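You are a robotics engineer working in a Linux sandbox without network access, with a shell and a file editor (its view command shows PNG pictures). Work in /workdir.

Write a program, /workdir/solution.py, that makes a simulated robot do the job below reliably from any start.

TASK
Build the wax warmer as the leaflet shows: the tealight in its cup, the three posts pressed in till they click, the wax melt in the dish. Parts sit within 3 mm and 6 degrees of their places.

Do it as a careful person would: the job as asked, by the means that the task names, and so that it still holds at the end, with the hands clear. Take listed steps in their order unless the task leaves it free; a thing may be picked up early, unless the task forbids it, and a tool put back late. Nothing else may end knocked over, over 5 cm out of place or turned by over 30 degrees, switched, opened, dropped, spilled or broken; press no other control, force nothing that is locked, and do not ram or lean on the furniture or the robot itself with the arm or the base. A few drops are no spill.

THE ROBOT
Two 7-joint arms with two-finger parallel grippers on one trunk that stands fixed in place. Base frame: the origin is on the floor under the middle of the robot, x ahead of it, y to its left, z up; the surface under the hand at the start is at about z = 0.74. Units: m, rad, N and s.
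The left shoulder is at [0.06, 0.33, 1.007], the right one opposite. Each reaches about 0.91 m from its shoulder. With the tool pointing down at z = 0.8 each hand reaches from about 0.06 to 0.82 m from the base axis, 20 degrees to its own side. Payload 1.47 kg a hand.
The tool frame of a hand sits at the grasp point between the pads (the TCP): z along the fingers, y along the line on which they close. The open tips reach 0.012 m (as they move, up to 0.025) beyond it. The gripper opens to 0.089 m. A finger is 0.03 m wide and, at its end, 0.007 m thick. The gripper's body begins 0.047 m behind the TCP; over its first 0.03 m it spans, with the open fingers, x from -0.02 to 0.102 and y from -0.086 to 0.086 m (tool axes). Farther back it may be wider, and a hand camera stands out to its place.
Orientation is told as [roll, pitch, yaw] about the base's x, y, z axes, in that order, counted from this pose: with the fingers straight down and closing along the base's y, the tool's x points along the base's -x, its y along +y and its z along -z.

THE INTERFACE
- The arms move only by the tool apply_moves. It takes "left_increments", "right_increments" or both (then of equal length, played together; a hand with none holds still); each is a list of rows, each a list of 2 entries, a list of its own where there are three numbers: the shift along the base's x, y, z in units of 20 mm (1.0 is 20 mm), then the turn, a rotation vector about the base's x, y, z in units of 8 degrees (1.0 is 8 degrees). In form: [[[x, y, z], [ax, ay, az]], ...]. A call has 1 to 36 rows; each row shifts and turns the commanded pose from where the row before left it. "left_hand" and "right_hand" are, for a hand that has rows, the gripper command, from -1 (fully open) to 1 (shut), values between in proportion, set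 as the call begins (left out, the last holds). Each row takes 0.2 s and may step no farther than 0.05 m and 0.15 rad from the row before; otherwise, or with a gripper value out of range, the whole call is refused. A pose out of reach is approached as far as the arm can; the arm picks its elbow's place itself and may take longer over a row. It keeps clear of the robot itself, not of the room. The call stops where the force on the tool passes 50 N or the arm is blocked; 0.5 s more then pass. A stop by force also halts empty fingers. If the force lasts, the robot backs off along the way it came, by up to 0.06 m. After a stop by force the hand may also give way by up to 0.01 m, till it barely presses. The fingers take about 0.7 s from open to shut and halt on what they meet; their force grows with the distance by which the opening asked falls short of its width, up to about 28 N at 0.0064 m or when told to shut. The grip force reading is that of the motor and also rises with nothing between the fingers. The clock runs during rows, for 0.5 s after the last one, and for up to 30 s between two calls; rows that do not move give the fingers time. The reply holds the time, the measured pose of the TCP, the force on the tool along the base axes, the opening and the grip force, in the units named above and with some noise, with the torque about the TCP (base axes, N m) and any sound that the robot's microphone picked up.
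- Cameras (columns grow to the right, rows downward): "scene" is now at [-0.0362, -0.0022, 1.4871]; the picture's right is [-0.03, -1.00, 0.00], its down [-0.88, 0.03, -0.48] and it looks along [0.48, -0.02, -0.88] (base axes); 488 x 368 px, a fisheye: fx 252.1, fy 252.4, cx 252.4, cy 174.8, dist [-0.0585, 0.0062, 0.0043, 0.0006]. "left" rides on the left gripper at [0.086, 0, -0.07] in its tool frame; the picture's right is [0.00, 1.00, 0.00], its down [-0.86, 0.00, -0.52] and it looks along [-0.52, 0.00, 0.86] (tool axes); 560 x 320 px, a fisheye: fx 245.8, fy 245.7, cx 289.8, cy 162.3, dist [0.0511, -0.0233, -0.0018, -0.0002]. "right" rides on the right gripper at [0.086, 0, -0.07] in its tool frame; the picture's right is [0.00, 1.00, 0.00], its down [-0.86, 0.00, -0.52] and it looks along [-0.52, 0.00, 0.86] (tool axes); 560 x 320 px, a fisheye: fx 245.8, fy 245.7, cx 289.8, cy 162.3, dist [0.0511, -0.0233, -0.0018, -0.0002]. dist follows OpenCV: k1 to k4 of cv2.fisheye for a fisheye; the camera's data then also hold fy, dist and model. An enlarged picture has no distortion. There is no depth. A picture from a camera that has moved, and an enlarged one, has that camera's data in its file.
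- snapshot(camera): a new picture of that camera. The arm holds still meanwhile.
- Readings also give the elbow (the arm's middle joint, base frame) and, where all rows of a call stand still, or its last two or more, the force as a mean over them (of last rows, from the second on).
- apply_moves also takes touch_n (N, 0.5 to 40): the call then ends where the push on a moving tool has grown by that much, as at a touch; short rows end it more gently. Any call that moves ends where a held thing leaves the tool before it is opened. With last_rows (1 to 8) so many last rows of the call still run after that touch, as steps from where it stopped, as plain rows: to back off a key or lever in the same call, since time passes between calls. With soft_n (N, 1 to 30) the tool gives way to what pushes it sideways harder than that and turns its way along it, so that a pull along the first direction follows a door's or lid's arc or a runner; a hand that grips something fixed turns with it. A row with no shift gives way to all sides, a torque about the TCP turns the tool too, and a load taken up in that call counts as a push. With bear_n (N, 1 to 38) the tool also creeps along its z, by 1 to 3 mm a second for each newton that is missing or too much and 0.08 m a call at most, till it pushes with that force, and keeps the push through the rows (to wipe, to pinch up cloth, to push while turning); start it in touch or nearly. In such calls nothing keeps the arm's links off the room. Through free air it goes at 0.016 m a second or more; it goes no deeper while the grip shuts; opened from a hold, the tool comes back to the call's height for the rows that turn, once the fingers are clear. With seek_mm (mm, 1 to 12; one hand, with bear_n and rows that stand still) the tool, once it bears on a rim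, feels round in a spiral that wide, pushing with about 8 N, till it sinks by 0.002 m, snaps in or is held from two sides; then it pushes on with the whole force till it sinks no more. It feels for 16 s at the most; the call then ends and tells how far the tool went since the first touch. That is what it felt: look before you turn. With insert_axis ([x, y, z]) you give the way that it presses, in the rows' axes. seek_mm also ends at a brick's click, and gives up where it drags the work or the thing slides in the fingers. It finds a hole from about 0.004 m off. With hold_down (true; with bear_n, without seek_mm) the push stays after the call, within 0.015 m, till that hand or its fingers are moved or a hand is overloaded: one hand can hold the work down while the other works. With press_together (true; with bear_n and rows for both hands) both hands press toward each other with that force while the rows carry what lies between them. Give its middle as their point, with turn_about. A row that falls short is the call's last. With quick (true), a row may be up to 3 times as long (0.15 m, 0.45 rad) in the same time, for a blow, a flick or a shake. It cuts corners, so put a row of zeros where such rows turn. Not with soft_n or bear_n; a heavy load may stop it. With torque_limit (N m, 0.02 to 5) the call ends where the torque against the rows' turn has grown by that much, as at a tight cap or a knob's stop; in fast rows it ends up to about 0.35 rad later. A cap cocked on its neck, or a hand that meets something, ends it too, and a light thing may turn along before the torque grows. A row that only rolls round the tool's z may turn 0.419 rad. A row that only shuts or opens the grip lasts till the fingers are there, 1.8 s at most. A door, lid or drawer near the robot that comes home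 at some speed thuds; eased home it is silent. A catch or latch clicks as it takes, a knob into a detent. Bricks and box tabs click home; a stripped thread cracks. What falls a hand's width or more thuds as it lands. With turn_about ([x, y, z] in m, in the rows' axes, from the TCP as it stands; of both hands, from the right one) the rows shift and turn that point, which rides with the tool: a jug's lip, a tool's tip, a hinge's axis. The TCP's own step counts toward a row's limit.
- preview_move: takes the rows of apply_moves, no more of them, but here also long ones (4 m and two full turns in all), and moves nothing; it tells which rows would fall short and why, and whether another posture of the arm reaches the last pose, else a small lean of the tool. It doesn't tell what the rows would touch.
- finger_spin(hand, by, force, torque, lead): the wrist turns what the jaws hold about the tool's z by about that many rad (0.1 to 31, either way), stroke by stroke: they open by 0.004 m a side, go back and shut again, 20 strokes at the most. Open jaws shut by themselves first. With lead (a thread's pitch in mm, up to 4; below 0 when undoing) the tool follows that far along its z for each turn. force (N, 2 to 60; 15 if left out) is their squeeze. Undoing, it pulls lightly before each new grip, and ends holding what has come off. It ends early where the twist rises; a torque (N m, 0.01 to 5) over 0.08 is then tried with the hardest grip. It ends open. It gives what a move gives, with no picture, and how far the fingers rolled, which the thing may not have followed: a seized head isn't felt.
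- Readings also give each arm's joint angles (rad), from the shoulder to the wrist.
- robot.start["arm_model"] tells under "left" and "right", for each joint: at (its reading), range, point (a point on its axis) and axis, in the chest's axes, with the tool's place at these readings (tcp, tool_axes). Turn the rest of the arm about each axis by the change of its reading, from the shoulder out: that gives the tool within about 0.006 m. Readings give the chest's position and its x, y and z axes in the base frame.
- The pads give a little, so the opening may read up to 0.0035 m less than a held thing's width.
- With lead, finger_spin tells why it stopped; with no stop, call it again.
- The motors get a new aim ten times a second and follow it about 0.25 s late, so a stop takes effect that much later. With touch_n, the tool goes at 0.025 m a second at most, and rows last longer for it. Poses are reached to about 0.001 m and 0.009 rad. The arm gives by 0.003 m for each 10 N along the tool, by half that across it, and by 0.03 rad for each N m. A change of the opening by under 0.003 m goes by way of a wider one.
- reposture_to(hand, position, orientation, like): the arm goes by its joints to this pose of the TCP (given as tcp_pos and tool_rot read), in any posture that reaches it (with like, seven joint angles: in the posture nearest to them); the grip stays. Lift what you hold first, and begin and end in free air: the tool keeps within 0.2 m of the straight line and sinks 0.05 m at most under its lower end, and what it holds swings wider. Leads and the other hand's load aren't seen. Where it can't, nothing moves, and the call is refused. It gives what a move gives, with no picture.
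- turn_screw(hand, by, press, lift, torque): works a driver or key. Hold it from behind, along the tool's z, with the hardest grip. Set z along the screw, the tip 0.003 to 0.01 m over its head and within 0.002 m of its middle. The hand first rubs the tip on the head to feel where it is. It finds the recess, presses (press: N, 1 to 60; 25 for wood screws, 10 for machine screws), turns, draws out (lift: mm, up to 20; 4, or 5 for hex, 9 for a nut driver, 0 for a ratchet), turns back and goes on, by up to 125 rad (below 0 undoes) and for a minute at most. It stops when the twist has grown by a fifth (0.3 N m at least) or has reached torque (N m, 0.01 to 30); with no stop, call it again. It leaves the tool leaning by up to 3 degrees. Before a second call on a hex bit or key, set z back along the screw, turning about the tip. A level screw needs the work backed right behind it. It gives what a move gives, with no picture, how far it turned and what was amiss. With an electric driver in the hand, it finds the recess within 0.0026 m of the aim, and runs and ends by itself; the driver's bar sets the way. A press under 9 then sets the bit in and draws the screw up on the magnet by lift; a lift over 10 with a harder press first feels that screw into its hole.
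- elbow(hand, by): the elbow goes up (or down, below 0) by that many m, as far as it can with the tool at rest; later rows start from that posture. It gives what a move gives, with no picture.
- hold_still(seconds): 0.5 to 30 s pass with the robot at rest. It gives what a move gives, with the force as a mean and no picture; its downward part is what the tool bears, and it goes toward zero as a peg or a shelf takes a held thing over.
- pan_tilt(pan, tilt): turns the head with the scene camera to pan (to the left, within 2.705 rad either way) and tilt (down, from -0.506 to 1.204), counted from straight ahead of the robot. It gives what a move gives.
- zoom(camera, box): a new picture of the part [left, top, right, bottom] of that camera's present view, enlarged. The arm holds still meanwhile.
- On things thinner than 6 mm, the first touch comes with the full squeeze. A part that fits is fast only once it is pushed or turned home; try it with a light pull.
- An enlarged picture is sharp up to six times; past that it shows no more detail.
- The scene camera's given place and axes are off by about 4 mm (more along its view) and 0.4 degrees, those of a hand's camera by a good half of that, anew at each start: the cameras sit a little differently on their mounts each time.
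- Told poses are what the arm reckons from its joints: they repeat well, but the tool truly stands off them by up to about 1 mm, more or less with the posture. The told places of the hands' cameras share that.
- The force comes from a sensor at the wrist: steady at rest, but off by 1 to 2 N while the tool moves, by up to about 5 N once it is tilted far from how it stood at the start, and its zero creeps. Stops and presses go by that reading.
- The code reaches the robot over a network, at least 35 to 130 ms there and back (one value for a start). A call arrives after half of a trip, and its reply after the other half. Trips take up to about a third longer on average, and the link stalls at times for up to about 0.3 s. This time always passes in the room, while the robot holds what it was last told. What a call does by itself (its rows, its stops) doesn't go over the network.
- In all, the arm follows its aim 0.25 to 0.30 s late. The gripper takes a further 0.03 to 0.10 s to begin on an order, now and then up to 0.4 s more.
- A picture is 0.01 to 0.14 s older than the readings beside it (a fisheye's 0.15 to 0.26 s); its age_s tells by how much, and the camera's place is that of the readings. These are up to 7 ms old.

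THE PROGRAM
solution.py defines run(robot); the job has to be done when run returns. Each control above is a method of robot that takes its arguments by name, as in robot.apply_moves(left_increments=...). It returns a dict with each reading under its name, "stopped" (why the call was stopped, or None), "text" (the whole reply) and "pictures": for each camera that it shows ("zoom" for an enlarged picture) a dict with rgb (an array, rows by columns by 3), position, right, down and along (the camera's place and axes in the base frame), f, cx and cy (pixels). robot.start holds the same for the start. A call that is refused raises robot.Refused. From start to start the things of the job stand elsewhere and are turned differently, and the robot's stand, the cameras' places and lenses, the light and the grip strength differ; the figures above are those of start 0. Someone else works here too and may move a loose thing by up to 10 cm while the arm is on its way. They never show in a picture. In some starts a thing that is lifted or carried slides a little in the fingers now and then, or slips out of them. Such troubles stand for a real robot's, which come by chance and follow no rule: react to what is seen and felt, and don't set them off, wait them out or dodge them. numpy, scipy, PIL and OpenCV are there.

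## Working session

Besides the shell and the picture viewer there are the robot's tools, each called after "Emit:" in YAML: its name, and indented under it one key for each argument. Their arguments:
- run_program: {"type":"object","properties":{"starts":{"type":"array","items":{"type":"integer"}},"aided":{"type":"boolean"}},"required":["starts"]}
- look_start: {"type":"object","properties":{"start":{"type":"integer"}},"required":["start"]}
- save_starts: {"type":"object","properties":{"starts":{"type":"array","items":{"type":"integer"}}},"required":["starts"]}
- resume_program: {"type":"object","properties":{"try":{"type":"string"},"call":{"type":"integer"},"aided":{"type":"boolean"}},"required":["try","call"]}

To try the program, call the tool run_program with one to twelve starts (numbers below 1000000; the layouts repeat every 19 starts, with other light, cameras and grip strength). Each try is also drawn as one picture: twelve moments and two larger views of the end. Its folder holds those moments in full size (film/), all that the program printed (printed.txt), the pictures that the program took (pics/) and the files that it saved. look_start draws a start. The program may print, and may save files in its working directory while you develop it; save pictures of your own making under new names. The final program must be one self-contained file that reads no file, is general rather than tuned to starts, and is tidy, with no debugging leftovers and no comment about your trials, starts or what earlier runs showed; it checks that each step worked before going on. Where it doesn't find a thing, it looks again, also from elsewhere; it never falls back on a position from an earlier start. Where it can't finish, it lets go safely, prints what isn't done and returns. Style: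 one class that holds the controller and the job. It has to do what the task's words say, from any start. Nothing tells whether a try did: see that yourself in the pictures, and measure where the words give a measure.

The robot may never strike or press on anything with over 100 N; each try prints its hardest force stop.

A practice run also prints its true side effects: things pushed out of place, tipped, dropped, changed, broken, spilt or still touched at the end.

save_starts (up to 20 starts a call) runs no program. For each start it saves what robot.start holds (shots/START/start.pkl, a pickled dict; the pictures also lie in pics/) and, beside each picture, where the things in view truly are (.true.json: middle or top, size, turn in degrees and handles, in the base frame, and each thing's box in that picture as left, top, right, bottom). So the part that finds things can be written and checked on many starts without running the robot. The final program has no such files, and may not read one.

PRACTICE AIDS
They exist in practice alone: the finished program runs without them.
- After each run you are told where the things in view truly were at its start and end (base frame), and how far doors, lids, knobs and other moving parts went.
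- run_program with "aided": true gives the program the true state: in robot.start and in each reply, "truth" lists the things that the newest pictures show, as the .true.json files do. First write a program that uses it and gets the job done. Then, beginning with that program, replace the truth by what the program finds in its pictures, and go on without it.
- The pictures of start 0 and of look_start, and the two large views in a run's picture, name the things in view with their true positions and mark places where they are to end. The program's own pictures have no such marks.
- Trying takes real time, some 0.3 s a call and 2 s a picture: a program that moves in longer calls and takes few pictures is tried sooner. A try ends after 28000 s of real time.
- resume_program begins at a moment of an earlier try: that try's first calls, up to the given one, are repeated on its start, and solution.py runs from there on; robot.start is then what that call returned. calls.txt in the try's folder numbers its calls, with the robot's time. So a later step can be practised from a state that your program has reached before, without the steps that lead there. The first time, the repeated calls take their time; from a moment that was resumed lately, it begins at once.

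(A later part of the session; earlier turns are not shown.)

```bash
cd /workdir && ls && wc -l src/*.py && cat make.sh brief.sh && cat src/a_geom.py src/b_shapes.py src/c_cam.py
```

```text
F.pkl
brief.sh
bundle.py
debug_tail.py
dev.py
fing.py
lib0.py
m2.py
m3.py
m4.py
m5.py
m6.py
m7.py
make.sh
measure.py
mont.py
o1
o2
pics
runs
shots
side.py
solution.py
src
start0
t1.py
t2.py
t3.py
t4.py
t5.py
tab.py
   76 src/a_geom.py
  128 src/b_shapes.py
   40 src/c_cam.py
   82 src/d_fit.py
  191 src/e_find.py
  154 src/f_arm.py
  518 src/g_job.py
 1189 total
#!/bin/bash
cd /workdir
if [ "$1" = final ]; then cat src/*.py | grep -v '# DEBUG$' > solution.py; else cat src/*.py debug_tail.py $1 > solution.py; fi
python -c "import ast;ast.parse(open('solution.py').read())"; wc -l solution.py
#!/bin/bash
for d in "$@"; do echo "== $d $(tail -1 $d/log.txt | cut -d' ' -f1,2)"; python - $d <<'P'
import sys,re
out=[]
for l in open(sys.argv[1]+'/log.txt'):
    w=l.split(); m=re.search(r'err \[(.*?)\] tilt (\S+) (\S+)',l); bad=False
    if m and w[2]!='spot': e=[abs(float(x)) for x in m[1].split()]; bad=max(e)>2.0 or abs(float(m[2])-float(m[3]))>3
    if m and w[2]=='spot': bad=max(abs(float(x)) for x in m[1].split())>15
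    y=re.search(r'yaw (\S+)',l)
    if y and w[2]!='spot' and abs(float(y[1]))>4: bad=True
    if w[2]=='down': bad=abs(float(w[7]))>1.5
    if w[2]=='plan': bad=w[4]=='False' or float(w[6])>4
    if w[2]=='heard': bad='snap' not in l
    if w[2] in('base','check','seated') and float(w[3])<0.45: bad=True
    if w[2]=='calibrate': bad=float(w[4])<0.8
    if bad or w[2] not in('spot','down','plan','heard','base','check','seated','calibrate','inspect','held','grip'): print(re.sub(' +',' ',l.strip())[:170])
P
done
"""Builds the wax warmer: cup, tealight, three posts, ring, dish and wax melt, in that order.

Poses are 4 x 4 matrices in the base frame. A part's origin is the middle of its underside and
its z is its axis. Lengths are in m, except in the shape tables, which are in mm.
"""
from contextlib import suppress
from functools import cache
from itertools import product
from types import SimpleNamespace as Record

import cv2
import numpy as np
from scipy import ndimage
from scipy.spatial.transform import Rotation

MM = 0.001
UP = np.array([0.0, 0.0, 1.0])
TABLE_Z = 0.74
BOARD_THICKNESS = 0.009


# ---------------------------------------------------------------------------- poses

def pose(position=(0, 0, 0), turn=(0, 0, 0)):
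    """A pose from a position and either a rotation vector or a rotation matrix."""
    result = np.eye(4)
    result[:3, :3] = turn if np.ndim(turn) == 2 else Rotation.from_rotvec(turn).as_matrix()
    result[:3, 3] = position
    return result


def inverse(frame):
    return pose(-frame[:3, :3].T @ frame[:3, 3], frame[:3, :3].T)


def transform(frame, points):
    return np.asarray(points) @ frame[:3, :3].T + frame[:3, 3]


def shifted(frame, shift):
    return pose(frame[:3, 3] + shift, frame[:3, :3])


def difference(start, end):
    """The shift and the rotation vector, in base axes, that lead from one pose to another."""
    turn = Rotation.from_matrix(end[:3, :3] @ start[:3, :3].T).as_rotvec()
    return end[:3, 3] - start[:3, 3], turn


def between(start, end, share):
    shift, turn = difference(start, end)
    return pose(start[:3, 3] + share * shift, pose(turn=share * turn)[:3, :3] @ start[:3, :3])


def unit(vectors):
    return vectors / (np.linalg.norm(vectors, axis=-1, keepdims=True) + 1e-12)


def angle(first, second):
    return np.degrees(np.arccos(np.clip(np.dot(first, second), -1, 1)))


def pointed(frame, axis):
    """The pose turned the shortest way so that its z lies along the axis."""
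    turn = unit(np.cross(frame[:3, 2], axis) + 1e-9 * frame[:3, 0]) * np.radians(angle(frame[:3, 2], axis))
    return pose(frame[:3, 3], pose(turn=turn)[:3, :3] @ frame[:3, :3])


def yawed(degrees):
    return pose(turn=UP * np.radians(degrees))


def hand_pose(position, heading, lean):
    """A tool pose with the camera toward the heading and the fingers leaning that way (degrees)."""
    tipped = pose(turn=(0, -np.radians(lean), 0)) @ pose(turn=(np.pi, 0, 0))
    return pose(position) @ yawed(heading) @ tipped


# ---------------------------------------------------------------------------- shapes

GRID_MM = 0.25
GRID_MARGIN_MM = 30


def lathe(profile, edges, places=((0, 0, 0),), ripple=0.0):
    """Solids of revolution: an (r, z) outline, its corners that show as edges, where copies stand."""
    profile = np.array(profile, float)
    rows, columns = ((profile.max(axis=0)[::-1] + 2 * GRID_MARGIN_MM) / GRID_MM).astype(int)
    free = np.ones((rows, columns), np.uint8)
    cv2.fillPoly(free, [np.round((profile + (0, GRID_MARGIN_MM)) / GRID_MM).astype(np.int32)], 0)
    grid = (ndimage.distance_transform_edt(free) - ndimage.distance_transform_edt(1 - free)) * GRID_MM * MM
    return [Record(profile=profile * MM, edges=edges, grid=grid, ripple=ripple * MM, at=np.array(at) * MM)
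            for at in places]


def placed(shape, offset):
    return [Record(**{**vars(solid), "at": solid.at + offset}) for solid in shape]


def triple(radius, height):
    return [(radius * np.cos(turn), radius * np.sin(turn), height) for turn in np.radians([0, 120, 240])]


SHAPES = {
    "base": (lathe([(0, 0), (61, 0), (63, 3.7), (63, 24.6), (61.5, 26), (0, 26)], [3])
             + lathe([(23.9, 0), (26.6, 0), (26.7, 4.6), (25.3, 5), (23.7, 3.6)], [0, 1, 2, 4], [(0, 0, 26)])
             + lathe([(5.35, 0), (8.55, 0), (8.65, 13.6), (7, 14.2), (5.3, 12.2)], [0, 1, 2, 4], triple(44, 26))),
    "cup": lathe([(0, 0), (21.8, 0), (23, 1.2), (23, 14.4), (22.4, 15), (21.1, 15), (19.65, 13.5), (19.65, 3), (0, 3)],
                 [2, 3, 5, 6]),
    "tealight": lathe([(0, 0), (18, 0), (19, 1), (19, 18), (0.9, 18.5), (0.9, 25), (0, 25)], [2, 3]),
    "post": lathe([(0, 0), (4, 0), (5, 1), (5, 78), (3, 78), (3, 85.5), (1.2, 91), (0, 91)], [2, 3, 4, 6]),
    "ring": (lathe([(22.2, 0), (27.4, 0), (27.4, 9.4), (23.2, 10), (22.1, 8.8)], [0, 1, 2, 4])
             + lathe([(4.5, 0), (7.7, 0.4), (7.7, 9.4), (4.3, 10), (3.55, 9.2), (3.55, 1)], [1, 2, 4], triple(44, 0))
             + lathe([(0, 0), (4.5, 0), (4.5, 7), (0, 7)], [], triple(32, 0))),
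    "dish": lathe([(0, 0), (19, 0), (21.2, 2), (21.2, 7), (26.5, 7), (29, 11), (29, 23.2), (28.4, 24), (26, 24),
                   (21, 11), (0, 11)], [1, 4, 5, 7, 8, 9]),
    "melt": lathe([(0, 0), (15.5, 0), (16.3, 1), (16.3, 13), (10, 16.5), (0, 18.5)], [2, 3], ripple=0.7),
    "holder": lathe([(6, 0), (12, 0), (12, 19.2), (11.2, 20), (7.1, 20), (6, 19)], [2, 4]),
}

# colour: middle and tolerance of log(red / green), log(green / blue) and log(brightness).
# width: across the grip. tips: heights for the fingertips on the part, the best first.
# guard: how high the fingertips must stay on the seated part. step: the turn that leaves it alike.
KINDS = {
    "base": Record(colour=((0.04, 0.08, 5.3), (0.10, 0.12, 0.7))),
    "cup": Record(colour=((0.72, 0.95, 4.2), (0.25, 0.55, 0.9)), width=46, tips=(4, 7, 10.5), guard=6, step=15),
    "tealight": Record(colour=((0.03, 0.08, 5.4), (0.10, 0.12, 0.6)), width=38, tips=(8, 11.5), guard=12.5, step=15),
    "post": Record(colour=((0.42, 1.20, 4.3), (0.20, 0.60, 1.0)), width=10, tips=(42, 55), guard=16, step=15),
    "ring": Record(colour=((0.08, 0.10, 3.8), (0.18, 0.24, 0.85)), width=55, tips=(2, 4), guard=-50, step=120),
    "dish": Record(colour=((-0.52, 0.02, 4.5), (0.38, 0.15, 1.0)), width=58, tips=(12, 16), guard=11, step=15),
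    "melt": Record(colour=((0.60, -0.20, 4.8), (0.32, 0.20, 1.0)), width=33.5, tips=(5.5, 8), guard=14, step=15),
}


def distance_to(shape, points):
    """The distance from points in a part's frame to its surface, below zero inside it."""
    result = np.full(points.shape[:-1], np.inf)
    for solid in shape:
        radius = np.hypot(points[..., 0] - solid.at[0], points[..., 1] - solid.at[1])
        height = points[..., 2] - solid.at[2] + GRID_MARGIN_MM * MM
        row = np.clip(height / (GRID_MM * MM) + 0.5, 0, solid.grid.shape[0] - 1).astype(int)
        column = np.clip(radius / (GRID_MM * MM) + 0.5, 0, solid.grid.shape[1] - 1).astype(int)
        result = np.minimum(result, solid.grid[row, column])
    return result


def circle_edge(solid, corner):
    radius, height = solid.profile[corner]
    turns = np.linspace(0, 2 * np.pi, int(16 * np.sqrt(radius / MM)), endpoint=False)

    def at(turn):
        reach = radius + solid.ripple * np.abs(np.cos(4 * turn))
        return np.stack([reach * np.cos(turn), reach * np.sin(turn), np.full_like(turn, height)], axis=1)

    return at(turns) + solid.at, unit(at(turns + 0.01) - at(turns - 0.01))


def side_edges(solid, eye):
    """The straight lines along which the outer walls turn away from the eye."""
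    eye = eye - solid.at
    for low, high in zip(solid.profile, solid.profile[1:]):
        widening, rise = high - low
        if rise < 3.5 * MM:
            continue
        cosine = (low[0] + widening / rise * (eye[2] - low[1])) / (np.hypot(eye[0], eye[1]) + 1e-9)
        for side in (-1, 1) if abs(cosine) < 1 else ():
            turn = np.arctan2(eye[1], eye[0]) + side * np.arccos(cosine)
            rim = low + np.linspace(0.1, 0.9, int(2 + rise / (3 * MM)))[:, None] * (high - low)
            rim[:, 0] += solid.ripple * 2 / 3
            points = np.stack([rim[:, 0] * np.cos(turn), rim[:, 0] * np.sin(turn), rim[:, 1]], axis=1)
            yield points + solid.at, np.tile(unit(points[-1] - points[0]), (len(points), 1))


def outline(shape, eye):
    """Points and tangents of the edges that show from the eye, all in the part's frame."""
    if isinstance(shape, tuple):
        return shape
    pieces = [circle_edge(solid, corner) for solid in shape for corner in solid.edges]
    pieces += [edge for solid in shape if solid.edges for edge in side_edges(solid, eye)]
    points, tangents = (np.concatenate(column) for column in zip(*pieces))
    shows = ~behind_shape(shape, points, eye)
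    return points[shows], tangents[shows]


def behind_shape(shape, points, eye):
    hidden = np.zeros(len(points), bool)
    rays = unit(eye - points)
    for solid in shape:
        radius, height = solid.profile.max(axis=0)
        enter, leave = span_in_box(solid.at - (radius, radius, 0), solid.at + (radius, radius, height), points, rays)
        meets = (leave > enter + 0.5 * MM) & ~hidden
        if not meets.any():
            continue
        steps = enter[meets, None] + (leave - enter)[meets, None] * np.linspace(0.02, 0.98, 24)
        along = points[meets, None] + steps[..., None] * rays[meets, None]
        hidden[meets] = distance_to([solid], along).min(axis=1) < -0.4 * MM
    return hidden


def span_in_box(low, high, points, rays):
    """How far along each ray it enters and leaves a box; it misses where it leaves first."""
    rays = np.where(np.abs(rays) < 1e-9, 1e-9, rays)
    first, second = (low - points) / rays, (high - points) / rays
    return np.maximum(np.minimum(first, second).max(axis=1), 0), np.maximum(first, second).min(axis=1)


# ---------------------------------------------------------------------------- pictures

def make_view(picture, correction=np.eye(4)):
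    """A picture with its camera; the correction is the camera's true pose in its told frame."""
    axes = np.stack([picture["right"], picture["down"], picture["along"]], axis=1)
    told = pose(picture["position"], Rotation.from_matrix(axes).as_matrix())
    return Record(
        rgb=cv2.GaussianBlur(np.asarray(picture["rgb"], np.float32), (0, 0), 0.7),
        frame=told @ correction,
        focal=np.array([picture["f"], picture.get("fy", picture["f"])]),
        centre=np.array([picture["cx"], picture["cy"]]),
        dist=np.array(picture["dist"]) if picture.get("model") == "fisheye" else None,
        screens=[])


def project(view, points):
    local = transform(inverse(view.frame), points)
    if view.dist is None:
        return local[..., :2] / np.maximum(local[..., 2:], MM) * view.focal + view.centre
    radius = np.linalg.norm(local[..., :2], axis=-1, keepdims=True) + 1e-12
    off_axis = np.arctan2(radius, local[..., 2:])
    bent = off_axis * np.polyval([*view.dist[::-1], 1], np.minimum(off_axis, 1.4) ** 2)
    return local[..., :2] / radius * bent * view.focal + view.centre


def pixel_size(view, point):
    return abs(transform(inverse(view.frame), point)[2]) / view.focal[0]


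def sample(image, pixels):
    """The image's values at an array of pixels."""
    flat = np.asarray(pixels, np.float32).reshape(len(pixels), -1, 2)
    values = cv2.remap(image, flat, None, cv2.INTER_LINEAR, borderMode=cv2.BORDER_REPLICATE)
    return values.reshape(pixels.shape[:-1] + image.shape[2:])


def in_picture(view, pixels, margin=3):
    return np.all((pixels > margin) & (pixels < np.array(view.rgb.shape[1::-1]) - margin), axis=-1)
```

```bash
cd /workdir && cat src/d_fit.py src/e_find.py
```

```text
# ---------------------------------------------------------------------------- fitting shapes to pictures

def edge_strength(change, colour):
    """From 0 to 1: how much a change per pixel looks like an edge; hue counts more than shade."""
    shade = np.sum(change * unit(colour + 8), axis=-1) ** 2
    hue = np.sum(change ** 2, axis=-1) - shade
    contrast = np.sqrt(shade + 9 * np.maximum(hue, 0)) / (np.linalg.norm(colour, axis=-1) + 40)
    return contrast ** 1.5 / (contrast ** 1.5 + 0.05 ** 1.5)


def screened(view, points):
    """Which points are hidden from the view by other things."""
    hidden = np.zeros(len(points), bool)
    for screen in view.screens:
        hidden |= screen(points, view.frame[:3, 3])
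    return hidden


def seen_edges(shape, frame, view):
    """The part's edge points that the view shows: base-frame points, pixels and pixel normals."""
    eye = view.frame[:3, 3]
    points, tangents = outline(shape, transform(inverse(frame), eye))
    points, tangents = transform(frame, points), tangents @ frame[:3, :3].T
    pixels = project(view, points)
    shows = in_picture(view, pixels) & ~screened(view, points)
    along = unit(project(view, points + 1e-4 * tangents) - pixels)
    return points[shows], pixels[shows], along[shows][:, ::-1] * (1, -1)


def edge_peaks(view, pixels, normals, reach):
    """Offsets and strengths of the picture's edges along each normal, within reach pixels."""
    steps = np.arange(-reach - 2, reach + 3)
    sideways = (normals[:, ::-1] * (1, -1))[:, None, None] * np.array([-3, -1.5, 0, 1.5, 3])[:, None]
    line = pixels[:, None] + steps[:, None] * normals[:, None]
    colours = sample(view.rgb, line[:, :, None] + sideways).mean(axis=2)
    change = (colours[:, 2:] - colours[:, :-2]) / 2
    strength = edge_strength(change, ndimage.uniform_filter1d(colours, 9, axis=1)[:, 1:-1])
    before, middle, after = strength[:, :-2], strength[:, 1:-1], strength[:, 2:]
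    peak = (middle >= before) & (middle > after)
    fraction = np.clip((after - before) / (2 * (2 * middle - before - after) + 1e-9), -0.5, 0.5)
    return steps[2:-2] + fraction, middle * peak


def freedom(shift, turn, axes=np.eye(3)):
    """Columns of shift and turn (mm and degrees, along the axes) by which a guess may be off."""
    sizes = np.concatenate([np.broadcast_to(shift, 3) * MM, np.radians(np.broadcast_to(turn, 3))])
    return np.kron(np.eye(2), axes) * sizes


def twisted(frame, twist, pivot):
    return pose(pivot + twist[:3], twist[3:]) @ pose(-pivot) @ frame


def refine(shape, start, view, leeway, prior=None, pivot=None, widths=(6, 3, 1.5, 1)):
    """Fits a pose to the edges of a view. Gives the pose and the share of its edges found."""
    prior = start if prior is None else prior
    anchor = np.zeros(3) if pivot is None else transform(inverse(prior), pivot)
    stiffness = np.linalg.inv(leeway @ leeway.T)
    frame, score = start, 0.0
    for width in widths:
        points, pixels, normals = seen_edges(shape, frame, view)
        if len(points) < 15:
            return frame, 0.0
        offsets, strengths = edge_peaks(view, pixels, normals, int(2.5 * width) + 2)
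        slope = np.stack([np.sum((project(view, points + 1e-5 * axis) - pixels) * normals, axis=1) / 1e-5
                          for axis in np.eye(3)], axis=1)
        middle = transform(frame, anchor)
        jacobian = np.hstack([slope, np.cross(points - middle, slope)])
        moved = np.concatenate([middle - transform(prior, anchor), difference(prior, frame)[1]])
        twist = np.zeros(6)
        for spread in width * np.geomspace(1, 0.6, 6):
            match = strengths ** 2 * np.exp(-0.5 * ((offsets - (jacobian @ twist)[:, None]) / spread) ** 2)
            total = match.sum(axis=1) + 1e-9
            weighted = jacobian.T * (total / (total + 0.1) / (3 * spread ** 2 + 1))
            twist = np.linalg.solve(weighted @ jacobian + stiffness,
                                    weighted @ ((match * offsets).sum(axis=1) / total) - stiffness @ moved)
        frame = twisted(frame, twist, middle)
        misses = (offsets - (jacobian @ twist)[:, None]) / max(0.8, 0.25 * MM / pixel_size(view, points[0]))
        score = float(np.mean(np.max(strengths * np.exp(-0.5 * misses ** 2), axis=1)))
    return frame, score


# ---------------------------------------------------------------------------- finding things

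CELL = 0.002
CHART_LEVEL = TABLE_Z + BOARD_THICKNESS / 2
CHART_CORNER = np.array([0.2, -0.9])
CHART_CELLS = CHART_CORNER + CELL * np.moveaxis(np.mgrid[:440, :900], 0, -1)


def tints(rgb):
    logs = np.log(rgb + 12)
    return np.stack([logs[..., 0] - logs[..., 1], logs[..., 1] - logs[..., 2], logs.mean(axis=-1)], axis=-1)


def likeness(tint, kind):
    """From 0 to 1: how well tints suit a part. Glazed parts may also mirror the lamp."""
    middle, tolerance = np.float32(KINDS[kind].colour)
    alike = 1 / (1 + np.sum(((tint - middle) / tolerance) ** 6, axis=-1))
    return np.maximum(alike, 0.5 * (tint[..., 2] > 5.5)) if kind in ("cup", "dish") else alike


@cache
def extent(kind):
    """The radius and the height of a part."""
    return np.max([solid.profile.max(axis=0) + (np.hypot(*solid.at[:2]), solid.at[2]) for solid in SHAPES[kind]], axis=0)


def middle_of(kind):
    return UP * extent(kind)[1] / 2


@cache
def turns_of(step):
    return np.array([yawed(turn) for turn in range(0, 360, step)])


@cache
def skin(kind):
    """Points spread over a part's surface."""
    points = []
    for solid in SHAPES[kind]:
        for low, high in zip(solid.profile, np.roll(solid.profile, -1, axis=0)):
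            for radius, height in np.linspace(low, high, int(np.linalg.norm(high - low) / 0.008 + 0.8), endpoint=False):
                turns = np.linspace(0, 2 * np.pi, int(radius / 0.0012), endpoint=False)
                points += [solid.at + (radius * np.cos(turn), radius * np.sin(turn), height) for turn in turns]
    return np.array(points)


def attitudes(kind, tilts):
    """Turned poses, close enough together that one of them is near any with such a tilt."""
    radius, height = extent(kind)
    yaws = range(0, 120, 10) if kind in ("base", "ring") else [0]
    for tilt in tilts:
        count = int(1 + np.sin(np.radians(tilt)) * np.hypot(radius, height / 2) / 0.0013)
        for azimuth in np.linspace(0, 2 * np.pi, count, endpoint=False):
            tipped = pose(turn=np.radians(tilt) * np.array([np.cos(azimuth), np.sin(azimuth), 0]))
            yield from (tipped @ yawed(yaw) @ pose(-UP * height / 2) for yaw in yaws)


def resting_guesses(kind, tilts, eye, point):
    """Poses of a part that rests on the table or a board with its middle on the ray to a point."""
    for attitude in attitudes(kind, tilts):
        height = CHART_LEVEL - transform(attitude, skin(kind))[:, 2].min()
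        yield shifted(attitude, eye + (point - eye) * (height - eye[2]) / (point[2] - eye[2]))


def evidence_maps(view, kind, scale):
    """A shrunk picture's edges by their direction in eight maps, and a ninth of the part's colour."""
    small = cv2.resize(view.rgb, None, fx=scale, fy=scale, interpolation=cv2.INTER_AREA)
    down, across = np.gradient(small, axis=(0, 1))
    colour = cv2.blur(small, (5, 5))
    edges = [edge_strength(0.6 * (across * np.cos(turn) + down * np.sin(turn)), colour)
             for turn in np.arange(8) * np.pi / 8]
    maps = [cv2.GaussianBlur(cv2.dilate(np.maximum(edges[k] - edges[k - 4], 0), None), (0, 0), 0.8) for k in range(8)]
    return np.float32(maps + [likeness(tints(small), kind)])


def colour_share(kind, shape, frame, view):
    """How much of a part has its colour, leaving out what other solids of the shape cover."""
    points = transform(frame, skin(kind))
    pixels = project(view, points)
    covered = shape_screen(shape[len(SHAPES[kind]):], frame)(points, view.frame[:3, 3])
    shows = in_picture(view, pixels) & ~screened(view, points) & ~covered
    return float(likeness(tints(sample(view.rgb, pixels[shows])), kind).mean()) if shows.any() else 0.0


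def search(kind, guesses, view, reach, leeway, shape=None):
    """Slides the guessed poses over the view and refines the best. Gives a pose and its score."""
    guesses, shape = list(guesses), shape or SHAPES[kind]
    size = pixel_size(view, guesses[0][:3, 3])
    scale = min(1.0, size / (0.8 * MM))
    span = int(reach / size * scale)
    maps = np.pad(evidence_maps(view, kind, scale), ((0, 0), (span, span), (span, span)))
    windows = np.lib.stride_tricks.sliding_window_view(maps, (2 * span + 1,) * 2, axis=(1, 2))
    ranked = []
    for guess in guesses:
        _, pixels, normals = seen_edges(shape, guess, view)
        inner = project(view, transform(guess, skin(kind)[::3]))
        inner = inner[in_picture(view, inner)]
        if len(pixels) < 15 or not len(inner):
            continue
        layers = np.round(np.arctan2(normals[:, 1], normals[:, 0]) * 8 / np.pi).astype(int) % 8
        pixels, inner = (((spots + 0.5) * scale).astype(int) for spots in (pixels, inner))
        votes = (windows[layers, pixels[:, 1], pixels[:, 0]].mean(axis=0)
                 + 0.5 * windows[8, inner[:, 1], inner[:, 0]].mean(axis=0))
        row, column = np.unravel_index(votes.argmax(), votes.shape)
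        slide = view.frame[:3, :2] @ (column - span, row - span) * size / scale
        ray = unit(guess[:3, 3] + slide - view.frame[:3, 3])
        ranked.append((votes.max(), shifted(guess, slide - ray * slide[2] / min(ray[2], -0.3))))
    fits = [(guesses[0], 0.0)]
    for _, guess in sorted(ranked, key=lambda entry: -entry[0])[:4]:
        frame, score = refine(shape, guess, view, leeway, widths=np.geomspace(2.5 / scale, 1, 5))
        fits.append((frame, score * min(1.0, 0.3 + 1.4 * colour_share(kind, shape, frame, view))))
    return max(fits, key=lambda entry: entry[1])


def locate(kind, view, point, reach):
    """A part's pose and score near a point. It counts as fallen only on clearly more evidence."""
    shape = SHAPES[kind]
    stances = {"base": [(shape, [0])],
               "ring": [(shape, [0, 14])],
               "post": [(shape + SHAPES["holder"], [0]), (shape, [0]), (shape, [90])],
               }.get(kind, [(shape, [0, 12, 24]), (shape, [90]), (shape, [180])])
    best, best_evidence = None, -np.inf
    for shape, tilts in stances:
        guesses = resting_guesses(kind, tilts, view.frame[:3, 3], point)
        leeway = freedom((6, 6, 3), {"base": (0.3, 0.3, 5), "post": 1 + tilts[0] / 15}.get(kind, 8))
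        frame, score = search(kind, guesses, view, reach, leeway, shape)
        score -= 0.08 if tilts[0] else 0.0
        evidence = len(seen_edges(shape, frame, view)[0]) * max(score - 0.25, 0.01 * score)
        if evidence > best_evidence:
            best, best_evidence = (frame, score), evidence
    return best


def chart(views):
    """The tints that the views show, laid out on the table; later views cover earlier ones."""
    points = np.dstack([CHART_CELLS, np.full(CHART_CELLS.shape[:2], CHART_LEVEL)])
    result = np.zeros(points.shape, np.float32)
    for view in views:
        pixels = project(view, points)
        shows = in_picture(view, pixels)
        result[shows] = tints(sample(view.rgb, pixels)[shows])
    return result


def disc(diameter):
    return cv2.getStructuringElement(cv2.MORPH_ELLIPSE, (int(diameter / CELL) | 1,) * 2)


def patches(mask, width):
    """The regions of a chart's mask that are at least so wide, with their gaps and holes closed."""
    filled = np.uint8(ndimage.binary_fill_holes(cv2.morphologyEx(np.uint8(mask), cv2.MORPH_CLOSE, disc(0.006))))
    return cv2.morphologyEx(filled, cv2.MORPH_OPEN, disc(width))


def covered_by(parts, eye):
    """The chart's cells that these parts hide from the eye."""
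    mask = np.zeros(CHART_CELLS.shape[:2], np.uint8)
    for part in parts:
        if part.frame is not None:
            rays = transform(part.frame, skin(part.kind)) - eye
            cells = ((eye + rays * (CHART_LEVEL - eye[2]) / rays[:, 2:])[:, :2] - CHART_CORNER) / CELL
            cv2.fillConvexPoly(mask, cv2.convexHull(np.int32(cells[:, ::-1] + 0.5)), 1)
    return mask > 0


def relief(tint, covered):
    """How high the fixtures on the table may stand: cork boards, cloth, and white card or basket."""
    smooth = cv2.GaussianBlur(tint, (0, 0), 1.5)
    redder = (smooth - np.median(smooth[60:300, 250:650], axis=(0, 1))) @ (1, 0.5, -0.1)
    boards = patches((redder > 0.085) & (redder < 0.25), 0.08)
    for contour in cv2.findContours(boards, cv2.RETR_EXTERNAL, cv2.CHAIN_APPROX_SIMPLE)[0]:
        cv2.fillConvexPoly(boards, np.int32(np.round(cv2.boxPoints(cv2.minAreaRect(contour)))), 1)
    heights = BOARD_THICKNESS * cv2.erode(boards, None)
    white = (tint[..., 1] < 0.22) & (np.abs(tint[..., 0] - 0.04) < 0.12) & (tint[..., 2] > 4.3)
    for mask, tallest in ((tint[..., 0] < -0.15, 0.045), (white & ~covered, 0.27)):
        region = ndimage.binary_dilation(patches(mask, 0.16), iterations=28, mask=patches(mask, 0.065))
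        inside = CELL * ndimage.distance_transform_edt(region)
        heights = np.maximum(heights, np.minimum(0.02 + 2.2 * inside, tallest) * region)
    return TABLE_Z + heights


def likely_spots(tint, kind, allowed, count):
    """The chart's places where a patch of the part's colour and size stands out the most."""
    size = max(SHAPES[kind][0].profile[:, 0].max(), 0.012) / CELL
    alike = likeness(tint, kind)
    standing_out = cv2.GaussianBlur(alike, (0, 0), 0.6 * size) - 0.7 * cv2.GaussianBlur(alike, (0, 0), 1.5 * size)
    peaks = (standing_out == ndimage.maximum_filter(standing_out, int(0.05 / CELL))) & (standing_out > 0.03) & allowed
    return CHART_CELLS[peaks][np.argsort(-standing_out[peaks])[:count]]
```

```bash
cd /workdir && cat src/f_arm.py && cat debug_tail.py
```

```text
# ---------------------------------------------------------------------------- the arm

def make_arm(model, chest):
    axes = np.array(model["axis"]) @ chest[:3, :3].T
    return Record(axes=unit(axes), points=transform(chest, model["point"]), at=np.array(model["at"]),
                  limits=np.array(model["range"]),
                  tool=chest @ pose(model["tcp"], Rotation.from_matrix(np.transpose(model["tool_axes"])).as_matrix()))


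def arm_state(arm, joints):
    """The tool's pose and the Jacobian at these joint angles."""
    turns = Rotation.from_rotvec(arm.axes * (joints - arm.at)[:, None]).as_matrix()
    frame, axes, points = np.eye(4), [], []
    for turn, axis, point in zip(turns, arm.axes, arm.points):
        axes.append(frame[:3, :3] @ axis)
        points.append(transform(frame, point))
        frame = frame @ pose(point - turn @ point, turn)
    tool = frame @ arm.tool
    return tool, np.hstack([np.cross(axes, tool[:3, 3] - points), axes]).T


def joints_for(arm, joints, goal):
    """The joint angles nearest to the given ones that reach a nearby pose, or None."""
    for _ in range(8):
        tool, jacobian = arm_state(arm, joints)
        miss = np.concatenate(difference(tool, goal))
        if np.linalg.norm(miss) < 1e-3:
            return joints
        joints = joints + jacobian.T @ np.linalg.solve(jacobian @ jacobian.T + 1e-4 * np.eye(6), miss)
    return None


def steps_along(path, shift, turn=0.14):
    """The poses that lead along a path in steps of at most this shift and turn."""
    for start, end in zip(path, path[1:]):
        length, swing = np.linalg.norm(difference(start, end), axis=1)
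        count = int(np.ceil(max(length / shift, swing / turn) - 1e-6))
        yield from (between(start, end, (k + 1) / count) for k in range(count))


def joints_after(arm, joints, path):
    """The joint angles at a path's end, or None if it leads near a limit or a straight joint."""
    for goal in steps_along(path, 0.06, 0.25):
        joints = joints_for(arm, joints, goal)
        if joints is None or joints[3] < 0.5 or joints[5] < 0.2:
            return None
        if np.any(joints < arm.limits[:, 0] + 0.1) or np.any(joints > arm.limits[:, 1] - 0.1):
            return None
    return joints


def strain(arm, tools):
    """How awkward tool poses are for an arm: stretched, cramped, leaning, twisted or across the body."""
    fingers, reach = tools[..., :3, 2], tools[..., :3, 3] - arm.points[0]
    wrist = reach - 0.247 * fingers
    stretch, across = np.linalg.norm(wrist, axis=-1), np.abs(wrist[..., 1])
    lean = np.degrees(np.arccos(np.clip(-fingers[..., 2], -1, 1)))
    twist = np.degrees(np.arccos(np.clip(np.sum(unit(np.cross(reach, UP)) * tools[..., :3, 1], axis=-1), -1, 1)))
    cost = (np.maximum(np.abs(stretch - 0.5) - 0.14, 0) / 0.04) ** 2 + (lean / 25) ** 2 + (twist / 70) ** 2
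    return np.where((stretch < 0.725) & (across < 0.55) & (lean < 65), cost + (across / 0.45) ** 2, np.inf)


# ---------------------------------------------------------------------------- the gripper

WIDEST = 0.0888
CAMERA_MOUNT = pose((0.0855, 0, -0.0701), Rotation.from_euler("xyz", (-31.14, 0, 90), degrees=True).as_matrix())
FINGER_EDGES = np.array([[(14.3, 45.8, 10.4), (14.7, 50.4, 10.7)], [(11, 45.27, 11.8), (-11, 45.27, 11.8)],
                         [(-14.9, 44.64, 7), (-14.9, 44.63, -20)], [(15.9, 51.25, 7), (15.9, 51.26, -3)]]) * MM


def open_finger_outline():
    ends = np.concatenate([FINGER_EDGES, FINGER_EDGES * (1, -1, 1)])
    return (np.linspace(ends[:, 0], ends[:, 1], 14, axis=1).reshape(-1, 3),
            np.repeat(unit(ends[:, 1] - ends[:, 0]), 14, axis=0))


def tip_reach(opening):
    """How far the fingertips reach beyond the TCP."""
    return np.sqrt(0.055 ** 2 - (opening / 2 - 0.0089) ** 2) - 0.03


def finger_boxes(opening):
    """Corners of the pads, their backs and the knuckles in the tool frame."""
    inner, tip = opening / 2 / MM, tip_reach(opening) / MM
    boxes = np.array([[(-15.5, inner, tip - 41), (15.5, inner + 7, tip)],
                      [(-8.5, inner + 7, tip - 45), (8.5, inner + 14, tip - 8)],
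                      [(-14, inner, tip - 70), (14, inner + 20, tip - 35)]]) * MM
    return [np.sort(box * (1, side, 1), axis=0) for box in boxes for side in (1, -1)]


def box_skin(low, high, spacing):
    grid = np.stack(np.meshgrid(*[np.linspace(a, b, int((b - a) / spacing) + 2) for a, b in zip(low, high)]), axis=-1)
    return grid[np.any(np.isclose(grid, low) | np.isclose(grid, high), axis=-1)]


@cache
def pad_points(opening):
    return np.concatenate([box_skin(*box, 0.004) for box in finger_boxes(opening)[:2]])


@cache
def gripper_points(opening):
    """Points on the fingers and, with a margin, on the linkage, the body and the camera."""
    linkage = 58 + 0.35 * opening / MM
    body = np.array([[(-20, -linkage, -80), (20, linkage, -42)], [(-37, -52, -250), (37, 52, -47)],
                     [(-62, -20, -125), (-32, 20, -80)], [(37, -20, -100), (107, 20, -57)]]) * MM
    return np.concatenate([pad_points(opening)] + [box_skin(*box, 0.007) for box in finger_boxes(opening)[2:]]
                          + [box_skin(low - 0.005, high + 0.005, 0.011) for low, high in body])


def finger_screen(tool, opening):
    def hides(points, eye):
        points, eye = transform(inverse(tool), points), transform(inverse(tool), eye)
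        spans = [span_in_box(*box, points, unit(eye - points)) for box in finger_boxes(opening)]
        return np.any([leave > enter for enter, leave in spans], axis=0)
    return hides


def shape_screen(shape, frame):
    return lambda points, eye: behind_shape(shape, transform(inverse(frame), points), transform(inverse(frame), eye))


@cache
def grasps(kind):
    """Tool poses in a part's frame that close on its outer wall, and what speaks against each."""
    width = KINDS[kind].width * MM
    poses, costs = [], []
    for (rank, tip), pitch, offset in product(enumerate(KINDS[kind].tips), (0, 15, 30, 40, 50, -15, -30, -40, -50), (0, 7, -7)):
        if pitch and offset:
            continue
        tool = hand_pose((0, 0, 0), 0, pitch)
        corner = np.clip(-pitch * (0.3 if kind == "post" else 0.6), -11, 11) * MM
        contact = transform(tool, (corner - offset * MM, 0, tip_reach(width) - 0.004))
        lowest = transform(tool, pad_points(width))[:, 2].min()
        for azimuth in range(0, 360, 15):
            grasp = yawed(azimuth) @ shifted(tool, (-contact[0], 0, tip * MM - lowest))
            if min(distance_to(SHAPES[kind], transform(grasp, gripper_points(width + play))).min()
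                   for play in (0.003, 0.01)) > 0.7 * MM:
                poses.append(grasp)
                costs.append(2.0 * rank + 0.3 * bool(offset))
    return np.array(poses), np.array(costs)


def look_poses(arm, target, distance):
    """Tool poses, the easiest first, whose camera sees the target at a slant and clear of the fingers."""
    reach = target - arm.points[0]
    tools = []
    for turn, (lean, slant) in product(range(-120, 121, 30), ((0, -28), (45, 26), (55, 42))):
        heading = np.degrees(np.arctan2(reach[1], reach[0])) + turn
        tool = hand_pose(target - distance * hand_pose(target, heading, slant)[:3, 2], heading, lean)
        tools.append(tool @ pose(-CAMERA_MOUNT[:3, 3]))
    return sorted(tools, key=lambda tool: float(strain(arm, tool)))


# ---- DEBUG
import time as _time, traceback as _tb
_NAMES={'warmer base':'base','amber candle cup':'cup','white tealight':'tealight','three-armed ring':'ring','melt dish':'dish','flower wax melt':'melt','brass post':'post'}
_L=open('log.txt','w'); _T0=_time.time(); _N=[0,0]
np.set_printoptions(precision=3,suppress=True,linewidth=200)
def _note(self,*a,part=None,view=None,shape=None):
    a=[round(x,2) if isinstance(x,float) and abs(x)>0.1 else x for x in a]
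    if part is not None and part.frame is not None:
        f=part.frame; c=transform(f,middle_of(part.kind))
        T=[t for t in (self.readings.get('truth') or []) if _NAMES.get(t['name'])==part.kind]
        if T:
            t=min(T,key=lambda t:np.linalg.norm(c-t['centre']))
            if part.kind=='ring': c=min((transform(f@yawed(y),(0.011,0,0.005)) for y in(0,120,240)),key=lambda p:np.linalg.norm(p-t['centre']))
            a+=['| err',np.round((c-t['centre'])*1000,1),'tilt',round(angle(f[:3,2],UP),1),t['tilt']]
            per={'base':120,'ring':120,'melt':45}.get(part.kind)
            if per: a+=['yaw',round((np.degrees(np.arctan2(f[1,0],f[0,0]))-t['yaw']-90+per/2)%per-per/2,1)]
        else: a+=['| at',c,round(angle(f[:3,2],UP),1)]
        if view is not None:
            im=np.clip(view.rgb,0,255).astype(np.uint8)
            for p in seen_edges(shape or SHAPES[part.kind],f,view)[1]: cv2.circle(im,tuple(int(v) for v in np.round(p*16)),16,(0,255,0),-1,cv2.LINE_AA,4)
            _N[0]+=1; cv2.imwrite(f'v{_N[0]:03d}_{a[0]}.jpg',im[...,::-1]); a.append(f'v{_N[0]:03d}')
    print(f'{_time.time()-_T0:.0f}s c{_N[1]}',*a,file=_L,flush=True)
WaxWarmerJob.note=_note
_call=WaxWarmerJob.call
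def _c(self,control,**k):
    _N[1]+=1
    r=_call(self,control,**k)
    if r.get('heard'): self.note('heard',r['heard'])
    return r
WaxWarmerJob.call=_c
```

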